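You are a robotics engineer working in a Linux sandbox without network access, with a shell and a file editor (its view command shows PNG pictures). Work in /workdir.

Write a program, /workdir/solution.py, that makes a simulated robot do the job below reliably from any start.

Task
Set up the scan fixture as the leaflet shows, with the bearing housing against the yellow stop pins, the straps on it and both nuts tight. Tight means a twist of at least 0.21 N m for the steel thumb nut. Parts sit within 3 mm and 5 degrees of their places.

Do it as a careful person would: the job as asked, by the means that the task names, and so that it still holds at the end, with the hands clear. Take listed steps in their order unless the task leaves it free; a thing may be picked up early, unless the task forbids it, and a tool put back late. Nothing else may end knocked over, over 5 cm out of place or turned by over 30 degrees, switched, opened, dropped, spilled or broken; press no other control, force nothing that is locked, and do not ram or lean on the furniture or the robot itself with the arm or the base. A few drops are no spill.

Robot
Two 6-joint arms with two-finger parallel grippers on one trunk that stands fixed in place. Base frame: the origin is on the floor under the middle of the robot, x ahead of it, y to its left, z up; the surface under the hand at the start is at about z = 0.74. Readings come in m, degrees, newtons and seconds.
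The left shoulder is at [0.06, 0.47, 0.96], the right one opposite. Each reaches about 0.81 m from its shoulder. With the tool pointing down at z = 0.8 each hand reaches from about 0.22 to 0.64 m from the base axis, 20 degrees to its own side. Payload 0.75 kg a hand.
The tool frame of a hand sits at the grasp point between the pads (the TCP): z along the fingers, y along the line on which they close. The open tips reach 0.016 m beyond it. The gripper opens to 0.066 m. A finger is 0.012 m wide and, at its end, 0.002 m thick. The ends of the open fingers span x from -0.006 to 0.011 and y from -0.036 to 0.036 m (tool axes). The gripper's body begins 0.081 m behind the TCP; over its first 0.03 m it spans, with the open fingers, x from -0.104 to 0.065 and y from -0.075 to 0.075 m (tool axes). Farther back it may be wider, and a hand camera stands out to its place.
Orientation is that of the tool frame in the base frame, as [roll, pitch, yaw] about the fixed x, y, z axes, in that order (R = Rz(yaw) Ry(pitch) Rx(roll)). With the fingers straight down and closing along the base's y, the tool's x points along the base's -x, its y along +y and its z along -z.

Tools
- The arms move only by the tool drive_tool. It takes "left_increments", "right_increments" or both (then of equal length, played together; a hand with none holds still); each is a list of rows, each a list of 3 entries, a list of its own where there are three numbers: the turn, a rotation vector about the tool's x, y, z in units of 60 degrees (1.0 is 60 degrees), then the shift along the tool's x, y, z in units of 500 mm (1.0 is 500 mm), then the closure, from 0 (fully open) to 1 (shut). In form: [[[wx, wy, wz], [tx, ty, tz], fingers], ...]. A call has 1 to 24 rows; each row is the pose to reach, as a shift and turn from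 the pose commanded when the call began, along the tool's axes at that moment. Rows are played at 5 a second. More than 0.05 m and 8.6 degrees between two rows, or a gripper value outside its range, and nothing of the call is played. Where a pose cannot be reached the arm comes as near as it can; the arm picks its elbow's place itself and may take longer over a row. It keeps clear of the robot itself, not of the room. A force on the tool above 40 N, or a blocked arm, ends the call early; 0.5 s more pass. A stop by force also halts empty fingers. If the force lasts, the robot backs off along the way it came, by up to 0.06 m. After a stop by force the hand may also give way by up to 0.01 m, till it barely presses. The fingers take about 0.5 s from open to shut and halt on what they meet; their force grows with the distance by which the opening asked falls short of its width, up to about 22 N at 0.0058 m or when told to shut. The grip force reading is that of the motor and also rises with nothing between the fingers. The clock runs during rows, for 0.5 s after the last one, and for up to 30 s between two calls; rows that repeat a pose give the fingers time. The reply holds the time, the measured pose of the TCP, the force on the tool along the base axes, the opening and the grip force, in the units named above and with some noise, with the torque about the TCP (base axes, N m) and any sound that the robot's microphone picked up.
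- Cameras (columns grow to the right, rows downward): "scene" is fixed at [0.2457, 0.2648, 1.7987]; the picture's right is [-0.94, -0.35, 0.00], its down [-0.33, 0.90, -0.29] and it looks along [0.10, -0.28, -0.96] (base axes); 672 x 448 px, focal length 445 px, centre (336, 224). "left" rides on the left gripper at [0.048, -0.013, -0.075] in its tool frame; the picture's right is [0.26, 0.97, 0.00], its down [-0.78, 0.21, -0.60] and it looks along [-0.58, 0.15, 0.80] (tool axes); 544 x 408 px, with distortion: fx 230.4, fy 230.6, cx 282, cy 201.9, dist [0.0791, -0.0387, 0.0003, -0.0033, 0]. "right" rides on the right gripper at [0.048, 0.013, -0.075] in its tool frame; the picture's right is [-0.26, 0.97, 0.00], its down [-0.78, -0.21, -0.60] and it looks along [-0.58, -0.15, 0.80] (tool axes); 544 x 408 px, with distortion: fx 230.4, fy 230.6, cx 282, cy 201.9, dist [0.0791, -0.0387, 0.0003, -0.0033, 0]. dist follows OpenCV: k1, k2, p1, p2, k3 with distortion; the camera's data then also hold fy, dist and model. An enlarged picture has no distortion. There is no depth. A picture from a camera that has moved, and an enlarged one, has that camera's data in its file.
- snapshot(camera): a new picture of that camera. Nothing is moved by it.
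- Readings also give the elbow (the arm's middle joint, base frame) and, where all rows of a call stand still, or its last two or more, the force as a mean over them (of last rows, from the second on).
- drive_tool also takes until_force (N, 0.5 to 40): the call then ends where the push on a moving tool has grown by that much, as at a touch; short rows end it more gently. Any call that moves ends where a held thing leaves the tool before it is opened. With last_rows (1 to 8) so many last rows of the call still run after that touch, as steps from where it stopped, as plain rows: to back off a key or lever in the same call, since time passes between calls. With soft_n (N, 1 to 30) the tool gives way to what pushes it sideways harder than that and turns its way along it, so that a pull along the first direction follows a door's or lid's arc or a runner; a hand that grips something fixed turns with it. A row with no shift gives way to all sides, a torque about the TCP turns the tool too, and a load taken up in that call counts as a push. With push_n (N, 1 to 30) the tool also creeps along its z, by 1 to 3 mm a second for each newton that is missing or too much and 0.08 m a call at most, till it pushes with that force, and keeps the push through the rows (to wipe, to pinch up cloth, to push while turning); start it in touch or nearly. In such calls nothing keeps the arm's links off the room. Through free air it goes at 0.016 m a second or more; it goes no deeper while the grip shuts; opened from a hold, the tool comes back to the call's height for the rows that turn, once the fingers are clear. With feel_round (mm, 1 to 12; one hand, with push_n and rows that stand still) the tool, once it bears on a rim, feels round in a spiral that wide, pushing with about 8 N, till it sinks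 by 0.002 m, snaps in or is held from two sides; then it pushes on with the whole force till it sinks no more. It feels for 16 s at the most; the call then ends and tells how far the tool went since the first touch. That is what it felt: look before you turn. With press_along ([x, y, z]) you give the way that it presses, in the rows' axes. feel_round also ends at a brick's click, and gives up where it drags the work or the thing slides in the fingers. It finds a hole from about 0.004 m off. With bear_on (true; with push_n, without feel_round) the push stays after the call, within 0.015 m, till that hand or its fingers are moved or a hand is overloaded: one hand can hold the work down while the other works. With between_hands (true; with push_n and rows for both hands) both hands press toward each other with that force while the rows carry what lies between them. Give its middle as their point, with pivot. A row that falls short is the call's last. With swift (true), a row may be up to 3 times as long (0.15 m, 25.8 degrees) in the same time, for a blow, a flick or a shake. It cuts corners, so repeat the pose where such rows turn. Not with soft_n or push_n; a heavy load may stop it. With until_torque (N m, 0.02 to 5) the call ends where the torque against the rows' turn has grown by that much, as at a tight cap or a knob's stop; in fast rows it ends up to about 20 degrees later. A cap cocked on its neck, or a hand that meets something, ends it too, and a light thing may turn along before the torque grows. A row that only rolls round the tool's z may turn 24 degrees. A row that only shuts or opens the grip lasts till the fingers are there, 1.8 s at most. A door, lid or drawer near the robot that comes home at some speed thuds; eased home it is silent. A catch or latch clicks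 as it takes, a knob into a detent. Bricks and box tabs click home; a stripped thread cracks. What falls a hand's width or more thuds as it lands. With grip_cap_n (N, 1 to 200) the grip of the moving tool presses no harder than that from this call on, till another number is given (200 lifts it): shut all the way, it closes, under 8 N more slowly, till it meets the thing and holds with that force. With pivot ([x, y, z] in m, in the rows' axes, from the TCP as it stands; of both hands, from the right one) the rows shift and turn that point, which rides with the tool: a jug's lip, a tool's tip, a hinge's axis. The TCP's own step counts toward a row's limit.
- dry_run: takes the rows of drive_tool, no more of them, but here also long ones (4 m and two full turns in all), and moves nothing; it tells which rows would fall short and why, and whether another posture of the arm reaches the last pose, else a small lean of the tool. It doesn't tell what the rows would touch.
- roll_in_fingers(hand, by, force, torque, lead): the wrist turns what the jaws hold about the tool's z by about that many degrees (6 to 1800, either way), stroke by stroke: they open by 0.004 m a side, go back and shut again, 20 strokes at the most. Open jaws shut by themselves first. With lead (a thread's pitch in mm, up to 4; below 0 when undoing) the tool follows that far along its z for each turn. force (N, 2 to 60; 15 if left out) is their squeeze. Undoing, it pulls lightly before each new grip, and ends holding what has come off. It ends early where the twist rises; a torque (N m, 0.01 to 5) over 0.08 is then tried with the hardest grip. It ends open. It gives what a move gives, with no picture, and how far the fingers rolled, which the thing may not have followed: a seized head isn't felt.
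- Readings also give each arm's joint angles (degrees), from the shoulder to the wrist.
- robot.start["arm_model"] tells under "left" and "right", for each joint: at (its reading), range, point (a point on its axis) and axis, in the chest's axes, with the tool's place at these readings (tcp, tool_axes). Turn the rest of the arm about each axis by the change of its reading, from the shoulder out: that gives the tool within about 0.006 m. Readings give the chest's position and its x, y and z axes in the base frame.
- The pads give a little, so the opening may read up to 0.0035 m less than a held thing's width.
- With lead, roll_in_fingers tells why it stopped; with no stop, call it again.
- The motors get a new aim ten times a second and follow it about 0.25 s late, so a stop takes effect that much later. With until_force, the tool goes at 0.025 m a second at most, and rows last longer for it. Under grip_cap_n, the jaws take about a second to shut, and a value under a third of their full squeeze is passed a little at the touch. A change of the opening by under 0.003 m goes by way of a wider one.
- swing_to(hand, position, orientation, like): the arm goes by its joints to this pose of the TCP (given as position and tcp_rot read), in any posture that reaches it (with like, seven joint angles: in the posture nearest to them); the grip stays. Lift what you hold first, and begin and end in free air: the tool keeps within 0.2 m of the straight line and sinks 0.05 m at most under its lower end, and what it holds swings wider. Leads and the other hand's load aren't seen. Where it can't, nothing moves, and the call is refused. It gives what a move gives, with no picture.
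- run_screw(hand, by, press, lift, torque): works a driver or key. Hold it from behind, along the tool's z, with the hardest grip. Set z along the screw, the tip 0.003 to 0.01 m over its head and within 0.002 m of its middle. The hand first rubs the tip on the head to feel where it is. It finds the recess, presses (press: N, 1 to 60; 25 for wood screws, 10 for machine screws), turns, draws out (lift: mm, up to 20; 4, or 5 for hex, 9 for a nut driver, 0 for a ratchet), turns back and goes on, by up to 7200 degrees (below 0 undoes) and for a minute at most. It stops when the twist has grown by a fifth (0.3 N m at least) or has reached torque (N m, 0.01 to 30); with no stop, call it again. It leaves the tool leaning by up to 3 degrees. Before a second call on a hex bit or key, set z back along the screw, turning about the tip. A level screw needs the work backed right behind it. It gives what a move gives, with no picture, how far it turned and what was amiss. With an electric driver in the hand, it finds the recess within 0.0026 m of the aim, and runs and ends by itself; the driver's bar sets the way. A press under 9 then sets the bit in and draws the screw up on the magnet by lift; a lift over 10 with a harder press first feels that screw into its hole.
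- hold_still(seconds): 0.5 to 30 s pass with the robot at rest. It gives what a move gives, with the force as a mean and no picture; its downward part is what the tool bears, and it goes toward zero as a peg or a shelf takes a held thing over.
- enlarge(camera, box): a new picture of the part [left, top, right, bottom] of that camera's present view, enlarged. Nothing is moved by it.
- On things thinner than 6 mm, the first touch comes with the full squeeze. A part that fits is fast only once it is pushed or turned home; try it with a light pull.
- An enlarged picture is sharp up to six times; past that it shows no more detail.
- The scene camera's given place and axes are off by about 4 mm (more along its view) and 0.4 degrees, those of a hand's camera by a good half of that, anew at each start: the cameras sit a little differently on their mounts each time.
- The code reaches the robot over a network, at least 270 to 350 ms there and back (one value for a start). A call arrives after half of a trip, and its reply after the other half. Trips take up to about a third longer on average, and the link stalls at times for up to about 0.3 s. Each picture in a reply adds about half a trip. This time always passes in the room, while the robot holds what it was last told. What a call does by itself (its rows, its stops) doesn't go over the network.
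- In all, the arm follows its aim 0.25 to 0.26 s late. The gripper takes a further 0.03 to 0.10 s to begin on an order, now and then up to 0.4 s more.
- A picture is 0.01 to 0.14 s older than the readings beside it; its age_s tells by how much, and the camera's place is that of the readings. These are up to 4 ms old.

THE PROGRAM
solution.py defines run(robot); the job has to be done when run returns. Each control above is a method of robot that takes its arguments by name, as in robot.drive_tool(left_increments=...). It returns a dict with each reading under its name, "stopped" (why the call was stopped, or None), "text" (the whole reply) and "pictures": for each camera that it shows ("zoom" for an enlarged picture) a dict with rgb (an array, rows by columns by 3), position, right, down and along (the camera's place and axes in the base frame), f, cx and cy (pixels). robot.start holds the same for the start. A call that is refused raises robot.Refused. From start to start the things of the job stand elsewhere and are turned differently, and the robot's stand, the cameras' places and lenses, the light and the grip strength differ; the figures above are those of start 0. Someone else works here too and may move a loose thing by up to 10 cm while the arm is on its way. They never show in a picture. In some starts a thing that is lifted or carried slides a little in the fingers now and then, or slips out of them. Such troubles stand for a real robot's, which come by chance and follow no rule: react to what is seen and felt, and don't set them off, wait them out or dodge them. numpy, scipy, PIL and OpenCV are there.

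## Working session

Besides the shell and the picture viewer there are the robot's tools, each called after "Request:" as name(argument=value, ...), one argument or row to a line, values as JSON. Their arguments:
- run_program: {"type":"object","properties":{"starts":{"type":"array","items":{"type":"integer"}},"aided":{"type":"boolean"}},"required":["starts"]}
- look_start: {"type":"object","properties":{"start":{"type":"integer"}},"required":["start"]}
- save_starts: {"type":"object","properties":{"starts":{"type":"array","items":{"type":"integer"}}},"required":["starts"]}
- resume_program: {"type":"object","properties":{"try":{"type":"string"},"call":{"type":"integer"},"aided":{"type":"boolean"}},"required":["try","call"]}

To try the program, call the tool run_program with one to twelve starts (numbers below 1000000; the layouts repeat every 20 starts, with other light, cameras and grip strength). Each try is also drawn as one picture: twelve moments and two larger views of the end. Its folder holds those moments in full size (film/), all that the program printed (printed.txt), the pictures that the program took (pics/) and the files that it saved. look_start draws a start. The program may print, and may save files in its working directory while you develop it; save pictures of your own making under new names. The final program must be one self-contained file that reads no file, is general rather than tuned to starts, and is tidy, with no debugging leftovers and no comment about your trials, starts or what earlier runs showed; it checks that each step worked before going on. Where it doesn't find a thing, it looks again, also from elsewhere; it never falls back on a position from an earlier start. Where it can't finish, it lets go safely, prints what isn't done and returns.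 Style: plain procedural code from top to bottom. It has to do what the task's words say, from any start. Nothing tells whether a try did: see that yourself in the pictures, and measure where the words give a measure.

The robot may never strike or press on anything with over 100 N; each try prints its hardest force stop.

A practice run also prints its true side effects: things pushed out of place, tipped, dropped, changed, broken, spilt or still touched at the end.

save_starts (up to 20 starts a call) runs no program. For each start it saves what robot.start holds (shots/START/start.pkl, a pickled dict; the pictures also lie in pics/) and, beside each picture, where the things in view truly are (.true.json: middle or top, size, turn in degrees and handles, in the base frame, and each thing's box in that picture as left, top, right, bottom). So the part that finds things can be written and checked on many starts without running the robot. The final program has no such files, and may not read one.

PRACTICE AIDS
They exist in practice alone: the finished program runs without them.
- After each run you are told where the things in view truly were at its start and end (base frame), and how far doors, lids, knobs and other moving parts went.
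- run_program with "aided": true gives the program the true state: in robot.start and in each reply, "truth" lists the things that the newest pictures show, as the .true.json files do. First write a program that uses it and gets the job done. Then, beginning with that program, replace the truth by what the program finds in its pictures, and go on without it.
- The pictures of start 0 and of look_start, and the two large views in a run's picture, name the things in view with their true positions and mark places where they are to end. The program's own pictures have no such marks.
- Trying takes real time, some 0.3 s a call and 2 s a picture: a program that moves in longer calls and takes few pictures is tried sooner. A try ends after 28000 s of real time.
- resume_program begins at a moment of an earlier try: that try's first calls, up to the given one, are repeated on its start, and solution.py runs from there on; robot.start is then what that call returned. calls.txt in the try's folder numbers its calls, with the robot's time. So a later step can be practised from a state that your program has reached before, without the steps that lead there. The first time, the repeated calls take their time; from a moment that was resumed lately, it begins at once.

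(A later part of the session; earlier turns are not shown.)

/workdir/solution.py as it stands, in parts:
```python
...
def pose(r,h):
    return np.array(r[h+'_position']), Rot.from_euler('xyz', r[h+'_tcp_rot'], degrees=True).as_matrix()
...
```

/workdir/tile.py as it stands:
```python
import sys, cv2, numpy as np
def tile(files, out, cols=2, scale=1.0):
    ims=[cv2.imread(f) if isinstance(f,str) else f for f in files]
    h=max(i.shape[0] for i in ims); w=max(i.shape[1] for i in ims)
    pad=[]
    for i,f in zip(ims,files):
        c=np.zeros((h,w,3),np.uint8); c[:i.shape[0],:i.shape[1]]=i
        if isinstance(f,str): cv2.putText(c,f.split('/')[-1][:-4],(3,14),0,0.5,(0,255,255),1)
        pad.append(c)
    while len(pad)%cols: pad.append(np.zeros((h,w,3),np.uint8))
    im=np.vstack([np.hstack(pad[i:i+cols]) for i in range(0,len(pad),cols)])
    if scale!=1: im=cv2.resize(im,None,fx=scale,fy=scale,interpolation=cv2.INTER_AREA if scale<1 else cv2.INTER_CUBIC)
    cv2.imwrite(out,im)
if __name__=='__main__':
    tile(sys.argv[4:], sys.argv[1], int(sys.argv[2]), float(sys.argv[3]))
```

```bash
cd /workdir; cat runs/004_start0/printed.txt; ls runs/004_start0/pics; cat runs/004_start0/calls.txt
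```

```text
drive_tool real 1.8 t 1.7 [] None
  err [1.2 3.7 0. ] [179.9, -0.2, -179.9] [6.5, 3.4, 0.7]
t: 1.7
left_position: [0.3353, 0.1122, 0.9845]
left_tcp_rot: [179.1, -0.6, 179.8]
left_ft_force: [1.7, -3.8, 1.6]
left_wrist_torque: [0.1, 0.09, -0.01]
left_opening: 0.066
left_grasp_force: 0.1
left_joint angles: [52.4, 19.8, 0.0, 77.5, 0.0, 83.8, 52.2]
left_elbow: [0.1586, 0.3443, 1.2223]
right_position: [0.3512, -0.3463, 1.0]
right_tcp_rot: [179.9, -0.2, -179.9]
right_ft_force: [6.5, 3.4, 0.7]
right_wrist_torque: [-0.06, 0.01, -0.09]
right_opening: 0.066
right_grasp_force: 0.0
right_joint angles: [22.9, -6.7, 0.0, 109.3, 0.2, 77.6, 22.7]
right_elbow: [0.0797, -0.4612, 1.2634]
right joints allow a turn about the tool's z of: [150.0, -190.0]
chest position: [0.0, -0.0, 0.9599]
chest axes: [[1.0, 0.0, 0.0], [0.0, 1.0, 0.0], [0.0, 0.0, 1.0]]
{'stopped': <class 'NoneType'>, 'text': <class 'str'>, 't': <class 'float'>, 'left_position': <class 'list'>, 'left_tcp_rot': <class 'list'>, 'left_ft_force': <class 'list'>, 'left_wrist_torque': <class 'list'>, 'left_opening': <class 'float'>, 'left_grasp_force': <class 'float'>, 'left_joint angles': <class 'list'>, 'left_elbow': <class 'list'>, 'right_position': <class 'list'>, 'right_tcp_rot': <class 'list'>, 'right_ft_force': <class 'list'>, 'right_wrist_torque': <class 'list'>, 'right_opening': <class 'float'>, 'right_grasp_force': <class 'float'>, 'right_joint angles': <class 'list'>, 'right_elbow': <class 'list'>, "right joints allow a turn about the tool's z of": <class 'list'>, 'chest position': <class 'list'>, 'chest axes': <class 'list'>, 'pictures': <class 'dict'>}
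<class 'dict'>
drive_tool real 2.3 t 3.9 [] None
  err [-67.3  38.5  40. ] [179.8, -0.1, 180.0] [-4.2, 2.8, 1.5]
hold_still real 1.3 t 5.3 [] None
t: 5.3
left_position: [0.4518, 0.0394, 0.9175]
left_tcp_rot: [179.4, -0.5, -180.0]
left_ft_force: [-2.6, 2.6, 1.2]
left_mean force: [-2.89, 2.37, 1.12]
left_wrist_torque: [-0.07, -0.07, 0.14]
left_opening: 0.066
left_grasp_force: 0.1
left_joint angles: [47.7, 62.9, 0.0, 13.0, 0.0, 105.0, 47.6]
left_elbow: [0.2607, 0.2497, 1.0474]
right_position: [0.3506, -0.3465, 0.9991]
right_tcp_rot: [179.8, -0.1, -179.8]
right_ft_force: [5.2, 3.4, 1.5]
right_mean force: [5.31, 3.17, 1.18]
right_wrist_torque: [-0.07, 0.04, -0.08]
right_opening: 0.066
right_grasp_force: 0.0
right_joint angles: [22.9, -6.8, 0.0, 109.5, 0.2, 77.4, 22.6]
right_elbow: [0.0797, -0.4612, 1.2634]
chest position: [0.0, -0.0, 0.9599]
chest axes: [[1.0, 0.0, 0.0], [0.0, 1.0, 0.0], [0.0, 0.0, 1.0]]
snapshot real 1.9 t None ['left'] None
taken dict_keys(['stopped', 'text', 'taken', 'pictures'])
enlarge real 1.4 t None ['zoom'] None
2.70 times; it has an f, cx and cy of its own dict_keys(['stopped', 'text', '2.70 times; it has an f, cx and cy of its own', 'pictures'])
{'position': array([0.4044, 0.0269, 0.9934]), 'right': array([-0.2559,  0.9666,  0.0114]), 'down': array([0.7803, 0.1996, 0.5928]), 'along': array([ 0.5707,  0.1606, -0.8053]), 'f': 622.7, 'cx': 270.8, 'cy': 245.4, 'age_s': 0.027, 'rgb': (410, 544, 3)}
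drive_tool real 1.3 t 7.2 [] None
  err [-68.1  39.4  37.1] [179.4, -0.5, -180.0] [-2.6, 2.4, 0.7]
drive_tool real 1.1 t 8.2 [] None
  err [-67.1  38.7  35.9] [179.6, -0.4, 180.0] [-2.2, 1.4, 0.7]
drive_tool real 1.7 t 9.9 [] None
  err [-65.8  38.4  29.2] [179.4, -0.5, -180.0] [0.8, -0.7, -0.3]
enlarge real 1.4 t None ['zoom'] None
Traceback (most recent call last):
  File "solution.py", line 33, in run
    r=call('swing_to',hand='left',position=[0.5,0.05,0.9],orientation=[180,0,180]); print(r['text'])
  File "solution.py", line 10, in call
    r=getattr(robot,name)(**kw)
Refused: it found no way there; nothing moved
000_left.json
000_left.png
000_right.json
000_right.png
000_scene.json
000_scene.png
005_left.json
005_left.png
006_zoom.json
006_zoom.png
010_zoom.json
010_zoom.png
1 1.7 s drive_tool
2 3.9 s drive_tool
3 5.3 s hold_still
4 5.6 s snapshot
5 6.0 s enlarge
6 7.2 s drive_tool
7 8.2 s drive_tool
8 9.9 s drive_tool
9 10.2 s enlarge
```

```bash
cd /workdir; P=runs/004_start0/pics; python3 tile.py /tmp/a.png 3 1 $P/005_left.png $P/006_zoom.png $P/010_zoom.png
cat > /tmp/ortho.py <<'EOF'
import cv2, numpy as np, pickle
def ortho(p,z,x0,x1,y0,y1,res):
    xs=np.arange(x1,x0,-res); ys=np.arange(y1,y0,-res)
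    X,Y=np.meshgrid(xs,ys,indexing='ij')
    P=np.stack([X,Y,np.full_like(X,z)],-1)-p['position']
    d=P@p['along']; u=p['cx']+p['f']*(P@p['right'])/d-0.5; v=p['cy']+p['f']*(P@p['down'])/d-0.5
    return cv2.remap(p['rgb'],u.astype('f'),v.astype('f'),cv2.INTER_CUBIC)
ims=[]
for s in range(20):
    d=pickle.load(open(f'shots/{s}/start.pkl','rb'))
    res=0.002
    im=ortho(d['pictures']['scene'],0.752,0.3,0.85,-0.48,0.42,res)[:,:,::-1].copy()
    for sy in (0.47,-0.47):
        for r,c in ((0.59,(0,255,0)),(0.69,(0,255,255)),(0.73,(0,0,255))):
            cv2.circle(im,(int((0.42-sy)/res),int((0.85-0.06)/res)),int(r/res),c,1)
    cv2.putText(im,str(s),(5,25),0,1,(0,255,255),2)
    ims.append(im)
ims.append(ims[0]*0)
cv2.imwrite('/tmp/b.png',np.vstack([np.hstack(ims[i:i+3]) for i in range(0,21,3)]))
EOF
python3 /tmp/ortho.py
```

```text
(no output)
```

View /tmp/a.png

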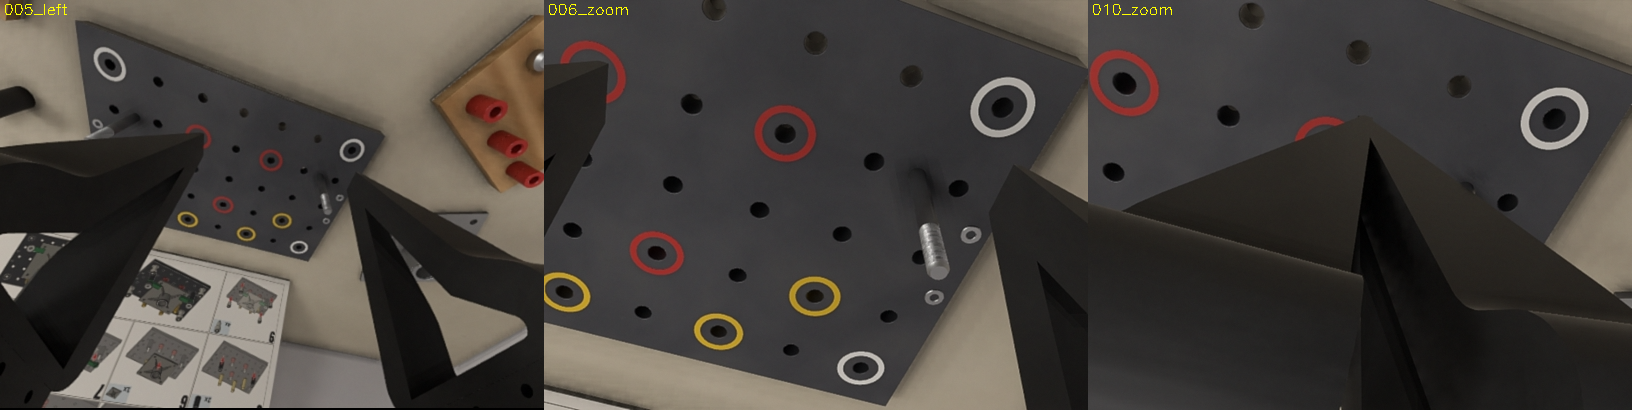

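View /tmp/b.png

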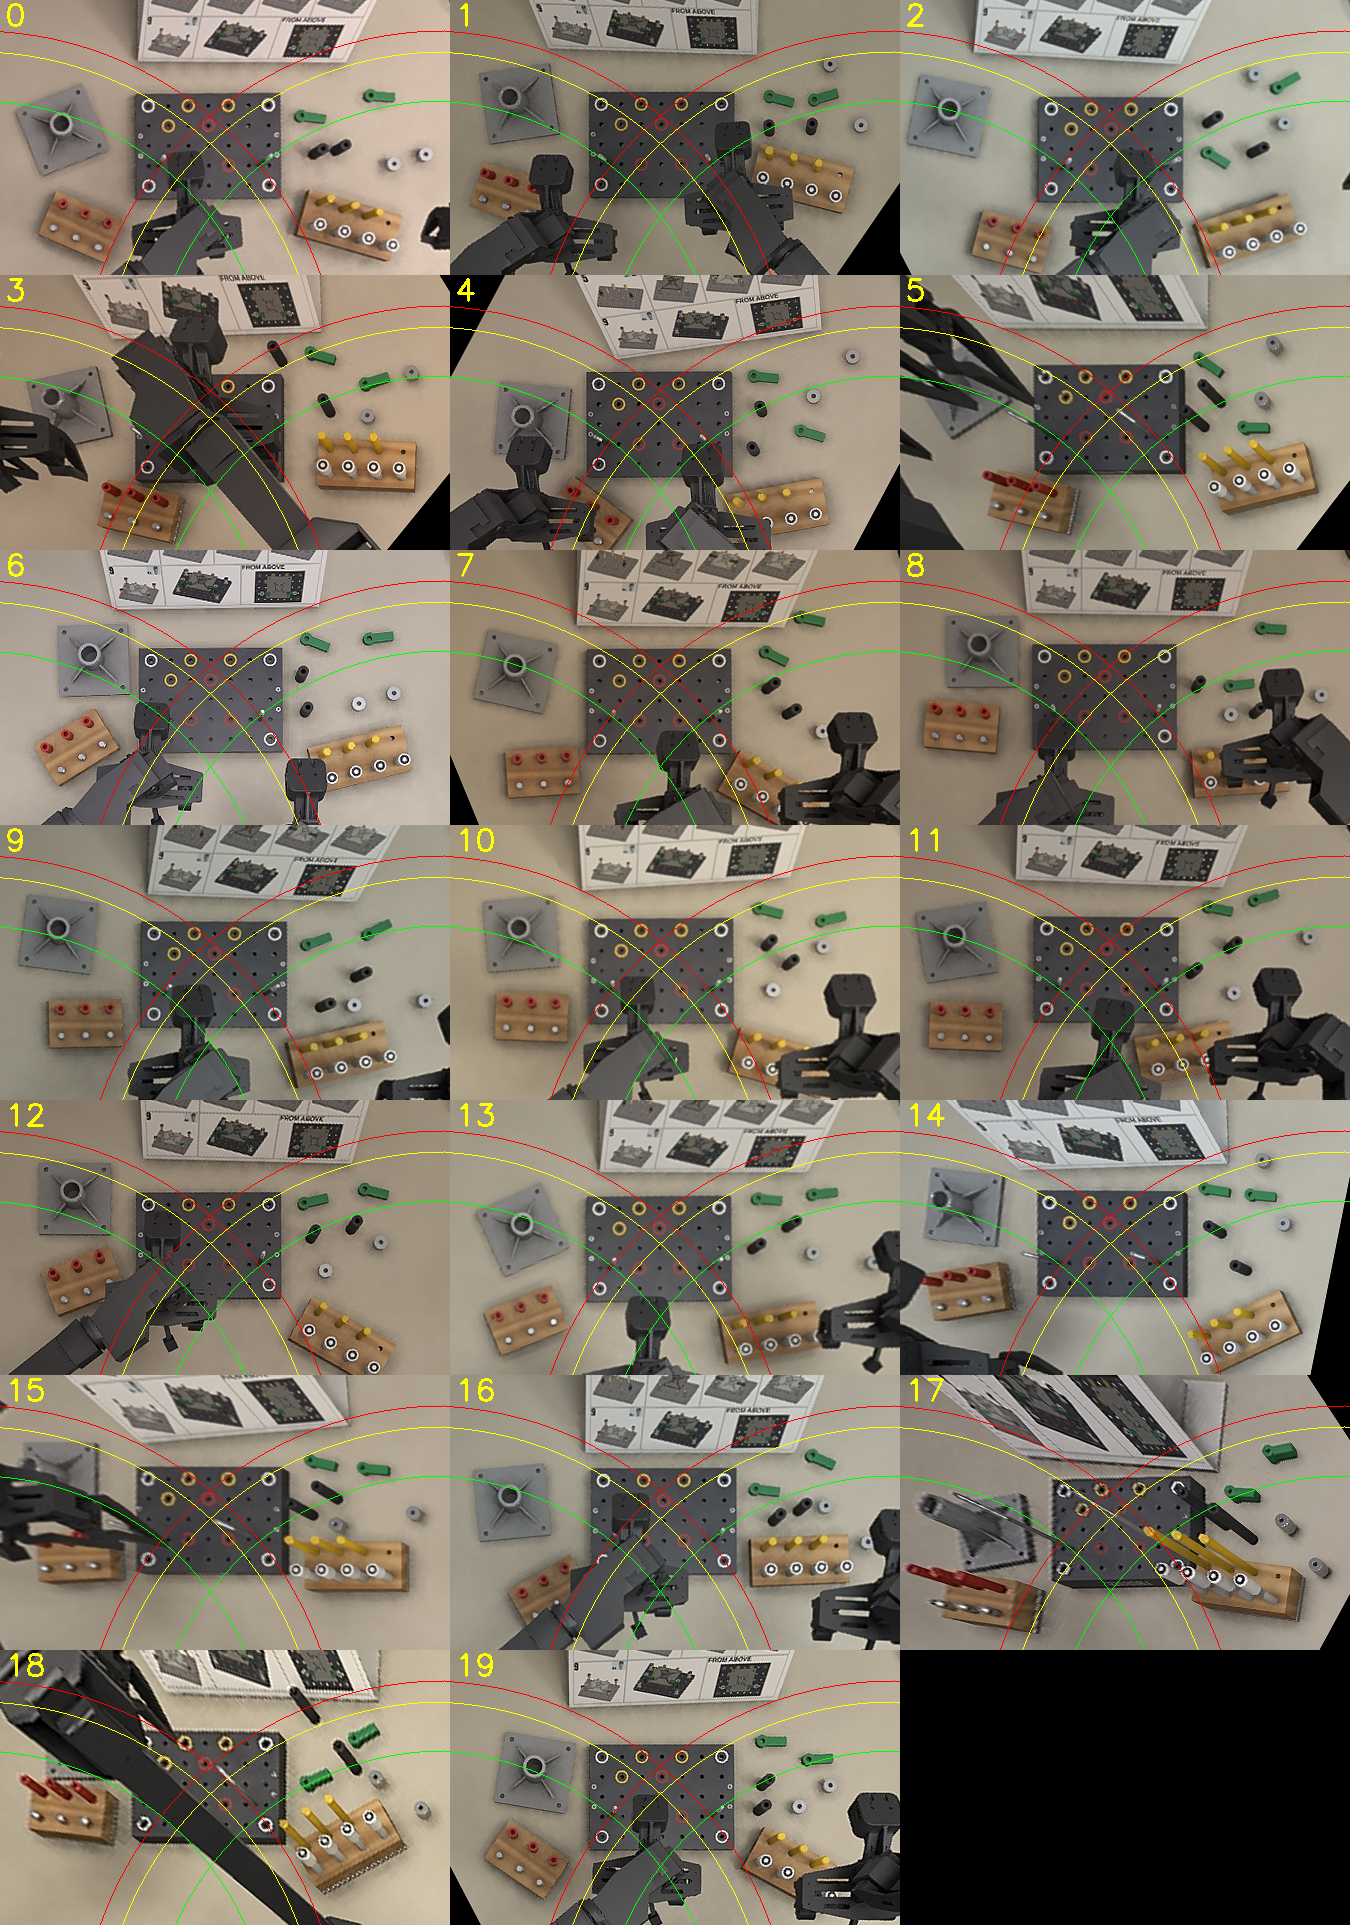

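```bash
mkdir -p /workdir/dev; cd /workdir; cat > dev/kin.py <<'EOF'
import numpy as np
from scipy.spatial.transform import Rotation as Rot
SIDE={'left':1.0,'right':-1.0}
def rot(v): return Rot.from_rotvec(v).as_matrix()
def rx(a): c,s=np.cos(a),np.sin(a); return np.array([[1,0,0],[0,c,-s],[0,s,c]])
def ry(a): c,s=np.cos(a),np.sin(a); return np.array([[c,0,s],[0,1,0],[-s,0,c]])
def rz(a): c,s=np.cos(a),np.sin(a); return np.array([[c,-s,0],[s,c,0],[0,0,1]])
UP=np.array([0.05955,0,0.3]); FORE=0.3; HAND=0.1997
def frames(h,q):
    m=-SIDE[h]
    S=np.array([0.06,0.47*SIDE[h],0.96])
    R1=rz(m*q[0]); R2=R1@ry(q[1]); E=S+R2@UP
    R3=R2@ry(q[2]); W=E+R3[:,2]*FORE
    R4=R3@rz(m*q[3]); R5=R4@ry(q[4]); R6=R5@rz(m*q[5])
    P=W+R6[:,2]*HAND
    axes=[m*R1[:,2],R2[:,1],R3[:,1],m*R4[:,2],R5[:,1],m*R6[:,2]]
    return P,R6,[S,S,E,W,W,W],axes
def fk(h,q):
    return frames(h,q)[:2]
def ik(h,p,R):
    m=-SIDE[h]
    w=p-R[:,2]*HAND-np.array([0.06,0.47*SIDE[h],0.96])
    az=np.arctan2(w[1],w[0]); r=np.hypot(w[0],w[1]); d=np.linalg.norm(w)
    a=np.linalg.norm(UP); off=np.arctan2(UP[0],UP[2])
    bend=np.arccos(np.clip((d*d-a*a-FORE**2)/(2*a*FORE),-1,1))
    q1=np.arctan2(r,w[2])-np.arctan2(FORE*np.sin(bend),a+FORE*np.cos(bend))-off
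    q2=bend+off
    M=(rz(az)@ry(q1+q2)).T@R
    q4=np.arccos(np.clip(M[2,2],-1,1)); q3=np.arctan2(M[1,2],M[0,2]); q5=np.arctan2(M[2,1],-M[2,0])
    return np.array([m*az,q1,q2,m*q3,q4,m*q5]),d
def tool(az,tilt,roll=0):
    return rz(np.radians(az))@ry(np.pi-np.radians(tilt))@rz(np.radians(roll))
def radial(h,p): return np.degrees(np.arctan2(p[1]-0.47*SIDE[h],p[0]-0.06))
def rpose(r,h):
    return np.array(r[h+'_position']), Rot.from_euler('xyz', r[h+'_tcp_rot'], degrees=True).as_matrix()
EOF
cat > /tmp/t.py <<'EOF'
import sys; sys.path.insert(0,'dev')
from kin import *
import pickle
np.set_printoptions(precision=4,suppress=True,linewidth=150)
for s in (0,1,2,12):
    d=pickle.load(open(f'shots/{s}/start.pkl','rb'))
    for h in SIDE:
        q=np.radians(np.delete(d['arm_model'][h]['at'],2))
        p,R=fk(h,q); p0,R0=rpose(d,h)
        c=d['pictures'][h]
        print(s,h,(p-p0)*1000,np.degrees(Rot.from_matrix(R0.T@R).as_rotvec()),np.degrees(ik(h,p0,R0)[0]-q))
        Rc=np.stack([c['right'],c['down'],c['along']],1)
        print('    cam',R.T@(c['position']-p), (R.T@Rc).T.ravel())
EOF
python3 /tmp/t.py
cat > dev/e1.py <<'EOF'
import pickle, time
def run(robot):
    log=[]; st={'r':robot.start}; cmd={}
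    def call(name, **kw):
        t=time.time()
        r=getattr(robot,name)(**kw)
        if r.get('stopped'): print(name,r['stopped'])
        if 'left_position' in r: st['r']=r
        return r
    def move(h,p,R,g=0,hold=1,tag=''):
        p0,R0=cmd[h]; p=np.array(p,float)
        d=R0.T@(p-p0); w=Rot.from_matrix(R0.T@R).as_rotvec()
        n=int(max(1,np.ceil(np.linalg.norm(d)/0.03),np.ceil(np.degrees(np.linalg.norm(w))/7)))
        rows=[[list(np.degrees(w)*k/n/60),list(d*k/n/0.5),g] for k in list(range(1,n+1))+[n]*hold]
        r=call('drive_tool',**{h+'_increments':rows})
        cmd[h]=(p,R)
        log.append(dict(kind='move',h=h,p=p,R=R,r=r,tag=tag))
        return r
    def snap(h,box=None,tag=''):
        r=call('snapshot',camera=h) if box is None else call('enlarge',camera=h,box=box)
        log.append(dict(kind='pic',h=h,pic=list(r['pictures'].values())[0],r=st['r'],tag=tag))
    t0=time.time()
    for h in SIDE:
        p=np.array([0.3,0.42*SIDE[h],1.0]); R=tool(0,0)
        r=call('swing_to',hand=h,position=list(p),orientation=[180,0,180]); cmd[h]=(p,R)
        log.append(dict(kind='move',h=h,p=p,R=R,r=r,tag='swing'))
    snap('scene')
    rng=np.random.default_rng(1)
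    for h in SIDE:
        s=SIDE[h]
        P=[(0.40,0.20,0.90,0,0,0),(0.42,0.10,0.90,0,0,0),(0.48,0.12,0.88,0,0,0),(0.48,0.12,0.88,0,0,40),(0.48,0.12,0.88,0,0,-40),(0.53,0.12,0.87,0,3,0),
           (0.52,0.04,0.88,0,18,0),(0.52,0.04,0.90,0,35,0),(0.58,0.0,0.90,0,40,0),(0.58,0.0,0.90,20,44,0),(0.62,0.05,0.90,0,40,0),(0.62,0.12,0.88,0,28,0),(0.62,0.12,0.88,-20,30,0),
           (0.55,0.25,0.90,-30,10,0),(0.60,0.30,0.88,-40,20,0),(0.45,0.30,0.88,-30,10,0),(0.40,0.22,0.88,0,35,0),(0.38,0.0,0.86,40,10,0),(0.38,0.0,0.86,0,0,0),(0.48,0.12,0.88,0,0,0)]
        for x,y,z,da,tilt,roll in P:
            p=np.array([x,y*s,z]); R=tool(radial(h,p)+da*s,tilt,roll*s)
            q,d=ik(h,p,R)
            if d>0.603: print('far',p,d); continue
            move(h,p,R); snap(h)
        p=np.array([0.52,0.04*s,0.88]); R=tool(radial(h,p),25)
        move(h,p,R,tag='small')
        for ax in range(3):
            for dd in (2,4,6,8,6,4,2,0,-2,-4,0):
                e=np.zeros(3); e[ax]=dd/1000
                move(h,p+e,R,hold=0,tag='small')
            snap(h,tag='small')
        move(h,[0.3,0.42*s,1.0],tool(0,0))
    print('real',time.time()-t0,'sim',st['r']['t'])
    pickle.dump(log,open('log.pkl','wb'))
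EOF
cat dev/kin.py dev/e1.py > solution.py
```

```text
0 left [-0.2959 -0.2389 -0.1015] [-0.0315  0.024   0.0707] [-0.048  -0.0325  0.0296 -0.0007 -0.0366  0.0228]
    cam [ 0.0482 -0.0119 -0.0757] [ 0.2583  0.966   0.0007 -0.774   0.2075 -0.5983 -0.5781  0.154   0.8014]
0 right [-0.0541 -0.0499  0.0299] [-0.0173  0.0728 -0.0597] [ 0.0336 -0.0177  0.0267 -0.059  -0.0549  0.085 ]
    cam [ 0.047   0.0125 -0.0753] [-0.2556  0.9668 -0.0002 -0.7747 -0.2049 -0.5983 -0.5784 -0.1527  0.8013]
1 left [-0.2412  0.0317  0.0533] [-0.0105  0.0037  0.0677] [-0.0221  0.0302 -0.039   0.0028 -0.0018  0.0455]
    cam [ 0.0472 -0.0132 -0.0754] [ 0.2573  0.9664  0.0003 -0.7752  0.2066 -0.5969 -0.5769  0.1534  0.8023]
1 right [ 0.0399  0.0808 -0.0141] [-0.0404  0.0026 -0.0864] [ 0.0103  0.0004 -0.003  -0.0317  0.0278  0.1012]
    cam [ 0.0481  0.0129 -0.0752] [-0.256   0.9667  0.0003 -0.7754 -0.2051 -0.5971 -0.5771 -0.1531  0.8022]
2 left [-0.0261 -0.0061  0.2591] [0.0185 0.0912 0.0849] [ 0.032  -0.0239  0.0875 -0.0836 -0.1032  0.1212]
    cam [ 0.0472 -0.0119 -0.0756] [ 0.2561  0.9667  0.0003 -0.7758  0.2057 -0.5965 -0.5767  0.1527  0.8026]
2 right [-0.0918  0.1679 -0.0572] [ 0.0407  0.0144 -0.091 ] [-0.0424 -0.0171  0.0119  0.0309 -0.024   0.0471]
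    cam [ 0.048   0.012  -0.0754] [-0.2574  0.9663  0.0005 -0.7755 -0.2064 -0.5966 -0.5763 -0.1539  0.8026]
12 left [-0.1114  0.1213  0.2362] [-0.0187  0.0751  0.0332] [ 0.0183 -0.0183  0.0739 -0.049  -0.1156  0.0447]
    cam [ 0.0478 -0.0135 -0.0756] [ 0.2575  0.9663 -0.0004 -0.7747  0.2063 -0.5978 -0.5775  0.1543  0.8016]
12 right [ 0.036  -0.2164  0.0104] [ 0.0133  0.0749 -0.0479] [-0.0184 -0.062   0.0775  0.0655 -0.0535  0.0322]
    cam [ 0.0478  0.0131 -0.0752] [-0.2564  0.9665 -0.0007 -0.7749 -0.206  -0.5976 -0.5778 -0.1527  0.8018]
```

Request:
run_program(
  starts=[6,8,12],
)

```text
start 6: the program ran to its end; ended at 193 s after 159 calls; force stops 0; side effects: none; picture: runs/005_start6/film.png
truly, at the start (base frame, m): red standoff middle [0.459, 0.324, 0.769], turned -58.0 degrees; rest button middle [0.417, 0.298, 0.762], turned -58.0 degrees; yellow stop pin middle [0.444, -0.223, 0.781], turned -76.0 degrees; red standoff middle [0.484, 0.284, 0.769], turned -58.0 degrees; rest button middle [0.442, 0.257, 0.762], turned -58.0 degrees; yellow stop pin middle [0.455, -0.27, 0.781], turned -76.0 degrees; red standoff middle [0.51, 0.243, 0.769], turned -58.0 degrees; rest button middle [0.467, 0.216, 0.762], turned -58.0 degrees; yellow stop pin middle [0.467, -0.316, 0.781], turned -76.0 degrees; white target post middle [0.395, -0.235, 0.774], turned -76.0 degrees; white target post middle [0.407, -0.282, 0.774], turned -76.0 degrees; white target post middle [0.418, -0.328, 0.774], turned -76.0 degrees; white target post middle [0.43, -0.375, 0.774], turned -76.0 degrees; bearing housing middle [0.643, 0.239, 0.76], turned -88.0 degrees; clamp sleeve middle [0.606, -0.183, 0.762], turned -97.0 degrees; green clamp strap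 middle [0.676, -0.212, 0.745], turned -112.0 degrees
truly, at the end (base frame, m): red standoff middle [0.459, 0.324, 0.769], turned -58.0 degrees; rest button middle [0.417, 0.298, 0.762], turned -58.0 degrees; yellow stop pin middle [0.444, -0.223, 0.781], turned -76.0 degrees; red standoff middle [0.484, 0.284, 0.769], turned -58.0 degrees; rest button middle [0.442, 0.257, 0.762], turned -58.0 degrees; yellow stop pin middle [0.455, -0.27, 0.781], turned -76.0 degrees; red standoff middle [0.51, 0.243, 0.769], turned -58.0 degrees; rest button middle [0.467, 0.216, 0.762], turned -58.0 degrees; yellow stop pin middle [0.467, -0.316, 0.781], turned -76.0 degrees; white target post middle [0.395, -0.235, 0.774], turned -76.0 degrees; white target post middle [0.407, -0.282, 0.774], turned -76.0 degrees; white target post middle [0.418, -0.328, 0.774], turned -76.0 degrees; white target post middle [0.43, -0.375, 0.774], turned -76.0 degrees; bearing housing middle [0.643, 0.239, 0.76], turned -88.0 degrees; clamp sleeve middle [0.606, -0.183, 0.762], turned -97.0 degrees; green clamp strap middle [0.676, -0.212, 0.745], turned -112.0 degrees
real 219.72815918922424 sim 192.6

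start 8: the program ran to its end; ended at 187 s after 159 calls; force stops 0; side effects: none; picture: runs/005_start8/film.png
truly, at the start (base frame, m): red standoff middle [0.527, 0.332, 0.769], turned -95.0 degrees; rest button middle [0.477, 0.336, 0.762], turned -95.0 degrees; yellow stop pin middle [0.428, -0.198, 0.781], turned -86.0 degrees; red standoff middle [0.523, 0.284, 0.769], turned -95.0 degrees; rest button middle [0.473, 0.288, 0.762], turned -95.0 degrees; yellow stop pin middle [0.431, -0.246, 0.781], turned -86.0 degrees; red standoff middle [0.519, 0.236, 0.769], turned -95.0 degrees; rest button middle [0.469, 0.241, 0.762], turned -95.0 degrees; yellow stop pin middle [0.435, -0.294, 0.781], turned -86.0 degrees; white target post middle [0.378, -0.201, 0.774], turned -86.0 degrees; white target post middle [0.381, -0.249, 0.774], turned -86.0 degrees; white target post middle [0.385, -0.297, 0.774], turned -86.0 degrees; white target post middle [0.388, -0.345, 0.774], turned -86.0 degrees; bearing housing middle [0.653, 0.247, 0.76], turned -90.0 degrees; clamp sleeve middle [0.579, -0.186, 0.762], turned -62.0 degrees; green clamp strap middle [0.584, -0.273, 0.745], turned -84.0 degrees
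truly, at the end (base frame, m): red standoff middle [0.527, 0.332, 0.769], turned -95.0 degrees; rest button middle [0.477, 0.336, 0.762], turned -95.0 degrees; yellow stop pin middle [0.428, -0.198, 0.781], turned -86.0 degrees; red standoff middle [0.523, 0.284, 0.769], turned -95.0 degrees; rest button middle [0.473, 0.288, 0.762], turned -95.0 degrees; yellow stop pin middle [0.431, -0.246, 0.781], turned -86.0 degrees; red standoff middle [0.519, 0.236, 0.769], turned -95.0 degrees; rest button middle [0.469, 0.241, 0.762], turned -95.0 degrees; yellow stop pin middle [0.435, -0.294, 0.781], turned -86.0 degrees; white target post middle [0.378, -0.201, 0.774], turned -86.0 degrees; white target post middle [0.381, -0.249, 0.774], turned -86.0 degrees; white target post middle [0.385, -0.297, 0.774], turned -86.0 degrees; white target post middle [0.388, -0.345, 0.774], turned -86.0 degrees; bearing housing middle [0.653, 0.247, 0.76], turned -90.0 degrees; clamp sleeve middle [0.579, -0.186, 0.762], turned -62.0 degrees; green clamp strap middle [0.584, -0.273, 0.745], turned -84.0 degrees
real 229.2833776473999 sim 186.5

start 12: the program ran to its end; ended at 184 s after 159 calls; force stops 0; side effects: none; picture: runs/005_start12/film.png
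truly, at the start (base frame, m): red standoff middle [0.493, 0.305, 0.769], turned -69.0 degrees; rest button middle [0.446, 0.287, 0.762], turned -69.0 degrees; yellow stop pin middle [0.421, -0.215, 0.781], turned -120.0 degrees; red standoff middle [0.51, 0.26, 0.769], turned -69.0 degrees; rest button middle [0.463, 0.242, 0.762], turned -69.0 degrees; yellow stop pin middle [0.397, -0.257, 0.781], turned -120.0 degrees; red standoff middle [0.527, 0.215, 0.769], turned -69.0 degrees; rest button middle [0.48, 0.197, 0.762], turned -69.0 degrees; yellow stop pin middle [0.373, -0.299, 0.781], turned -120.0 degrees; white target post middle [0.378, -0.19, 0.774], turned -120.0 degrees; white target post middle [0.354, -0.232, 0.774], turned -120.0 degrees; white target post middle [0.33, -0.274, 0.774], turned -120.0 degrees; white target post middle [0.306, -0.315, 0.774], turned -120.0 degrees; bearing housing middle [0.656, 0.268, 0.76], turned -90.0 degrees; clamp sleeve middle [0.576, -0.207, 0.762], turned -73.0 degrees; green clamp strap middle [0.649, -0.211, 0.745], turned -77.0 degrees
truly, at the end (base frame, m): red standoff middle [0.493, 0.305, 0.769], turned -69.0 degrees; rest button middle [0.446, 0.287, 0.762], turned -69.0 degrees; yellow stop pin middle [0.421, -0.215, 0.781], turned -120.0 degrees; red standoff middle [0.51, 0.26, 0.769], turned -69.0 degrees; rest button middle [0.463, 0.242, 0.762], turned -69.0 degrees; yellow stop pin middle [0.397, -0.257, 0.781], turned -120.0 degrees; red standoff middle [0.527, 0.215, 0.769], turned -69.0 degrees; rest button middle [0.48, 0.197, 0.762], turned -69.0 degrees; yellow stop pin middle [0.373, -0.299, 0.781], turned -120.0 degrees; white target post middle [0.378, -0.19, 0.774], turned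 -120.0 degrees; white target post middle [0.354, -0.232, 0.774], turned -120.0 degrees; white target post middle [0.33, -0.274, 0.774], turned -120.0 degrees; white target post middle [0.306, -0.315, 0.774], turned -120.0 degrees; bearing housing middle [0.656, 0.268, 0.76], turned -90.0 degrees; clamp sleeve middle [0.576, -0.207, 0.762], turned -73.0 degrees; green clamp strap middle [0.649, -0.211, 0.745], turned -77.0 degrees
real 221.87284541130066 sim 183.5
```

```bash
cd /workdir; ls runs; cat runs/00[5-7]*/printed.txt; ls runs/005*
```

```text
002_start0
003_start3
004_start0
005_start12
005_start6
005_start8
real 221.87284541130066 sim 183.5
real 219.72815918922424 sim 192.6
real 229.2833776473999 sim 186.5
runs/005_start12:
calls.txt
film
film.png
log.pkl
pics
printed.txt
solution.py

runs/005_start6:
calls.txt
film
film.png
log.pkl
pics
printed.txt
solution.py

runs/005_start8:
calls.txt
film
film.png
log.pkl
pics
printed.txt
solution.py
```

```bash
cd /workdir; P=runs/005_start8/pics; ls $P/*left.png | wc -l; python3 tile.py /tmp/a.png 4 0.7 $(ls $P/*left.png | sed -n 2,21p)
```

```text
24
```

View /tmp/a.png

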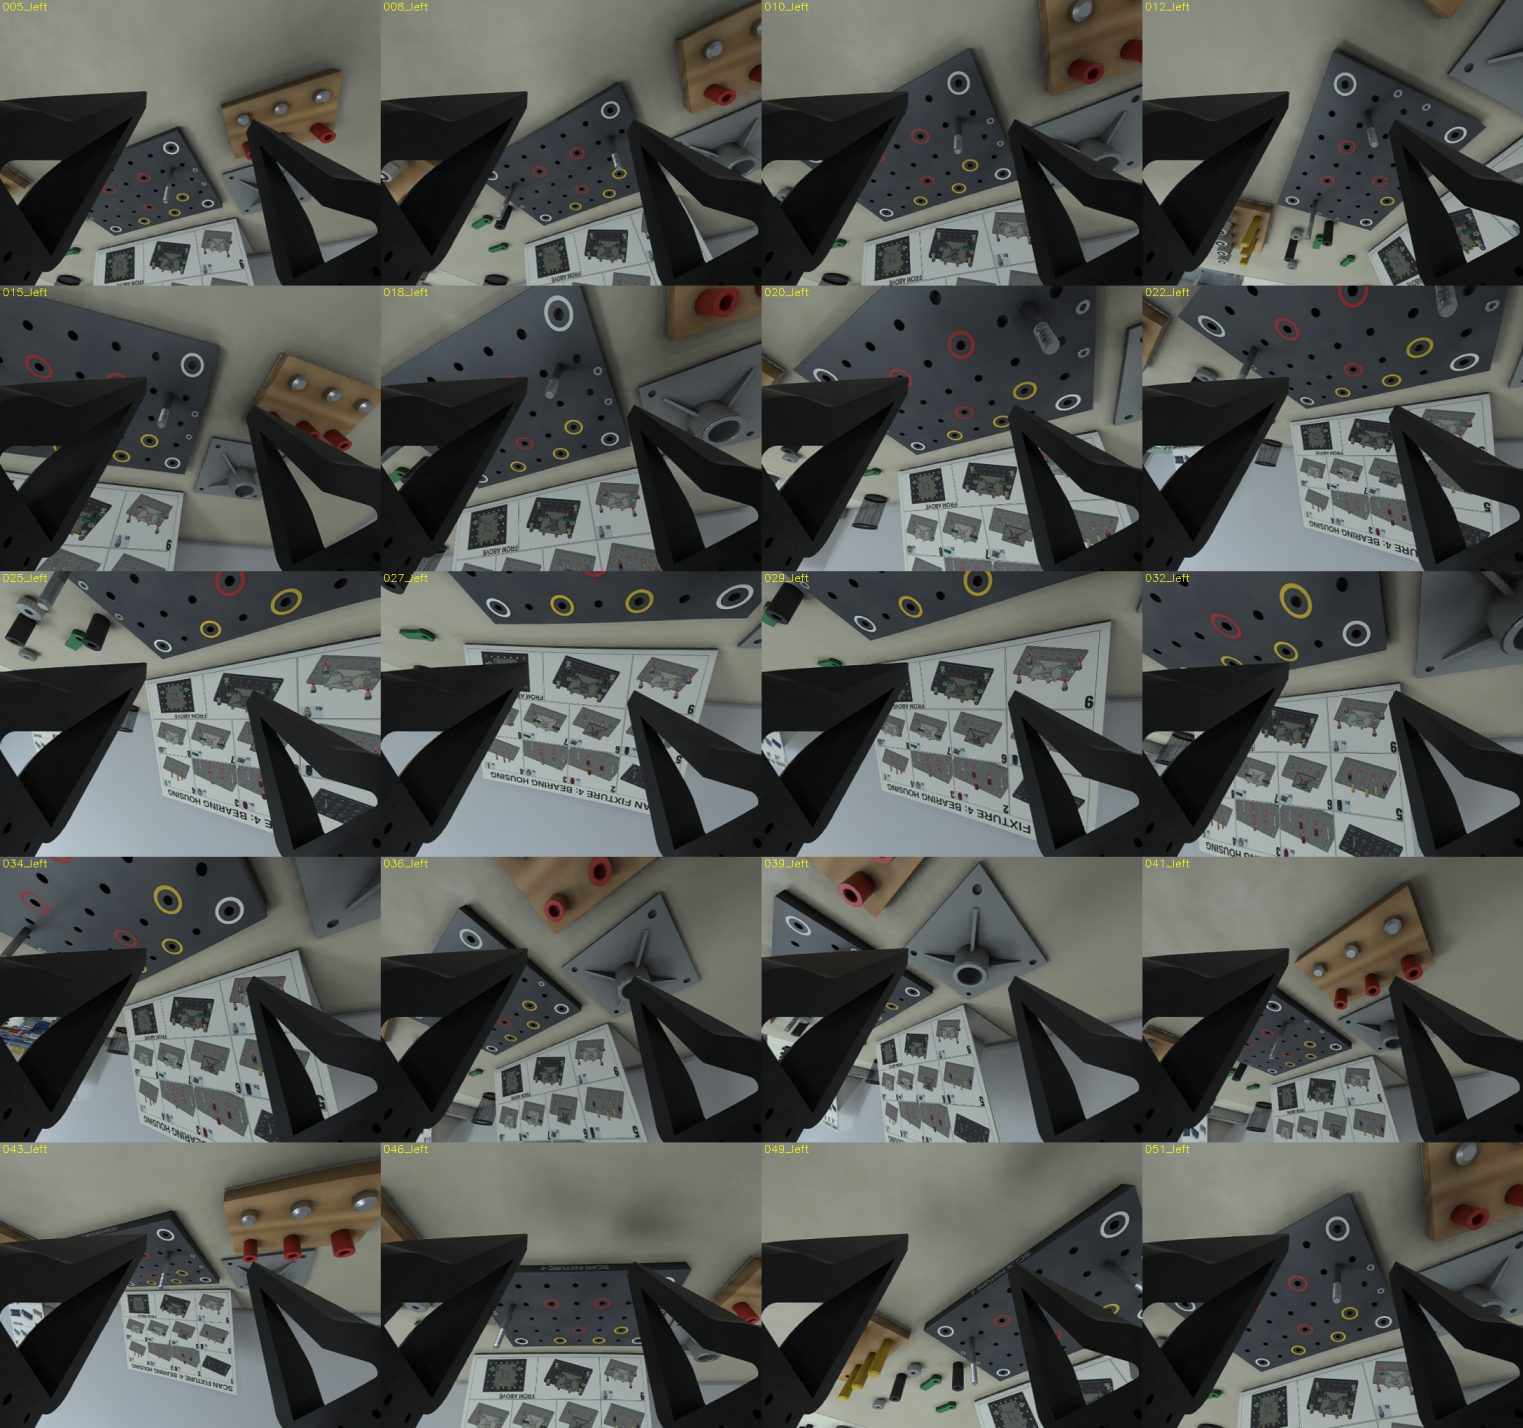

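```bash
cd /workdir; cat > dev/vis0.py <<'EOF'
import numpy as np, cv2, json, pickle
from scipy.optimize import least_squares
from kin import *
def loadpic(path):
    d=json.load(open(path+'.json')); d={k:(np.array(v) if isinstance(v,list) else v) for k,v in d.items()}
    d['rgb']=cv2.imread(path+'.png')[:,:,::-1].copy(); return d
def campose(pic):
    R=np.stack([pic['right'],pic['down'],pic['along']],1)
    u,_,v=np.linalg.svd(R)
    return np.array(pic['position'],float),u@v
OFF=0.5
def project(pic,pose,P):
    c=(P-pose[0])@pose[1]
    z=np.maximum(c[...,2],1e-3); x=c[...,0]/z; y=c[...,1]/z
    if 'dist' in pic:
        k1,k2,p1,p2,k3=pic['dist']; r2=np.minimum(x*x+y*y,2.6); g=1+k1*r2+k2*r2*r2+k3*r2**3
        x,y=x*g+2*p1*x*y+p2*(r2+2*x*x), y*g+p1*(r2+2*y*y)+2*p2*x*y
    return np.stack([pic['cx']-OFF+pic['f']*x,pic['cy']-OFF+pic.get('fy',pic['f'])*y],-1)
def sample(img,uv):
    s=uv.shape[:-1]; uv=uv.reshape(-1,uv.shape[-2],2).astype('f')
    o=cv2.remap(img,uv[...,0],uv[...,1],cv2.INTER_LINEAR,borderMode=cv2.BORDER_CONSTANT,borderValue=(np.nan,)*4 if img.dtype==np.float32 else 0)
    return o.reshape(s+img.shape[2:])
def ortho(pic,pose,z,x0,x1,y0,y1,res):
    X,Y=np.meshgrid(np.arange(x1,x0,-res),np.arange(y1,y0,-res),indexing='ij')
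    return sample(pic['rgb'],project(pic,pose,np.stack([X,Y,np.full_like(X,z)],-1)))
EOF
cat > /tmp/t.py <<'EOF'
import sys; sys.path.insert(0,'dev')
from vis0 import *
p=loadpic('runs/002_start0/pics/007_zoom')
im=ortho(p,campose(p),0.755,0.44,0.68,-0.16,0.16,0.0003)
cv2.imwrite('/tmp/a.png',im[:,:,::-1])
EOF
python3 /tmp/t.py
```

```text
(no output)
```

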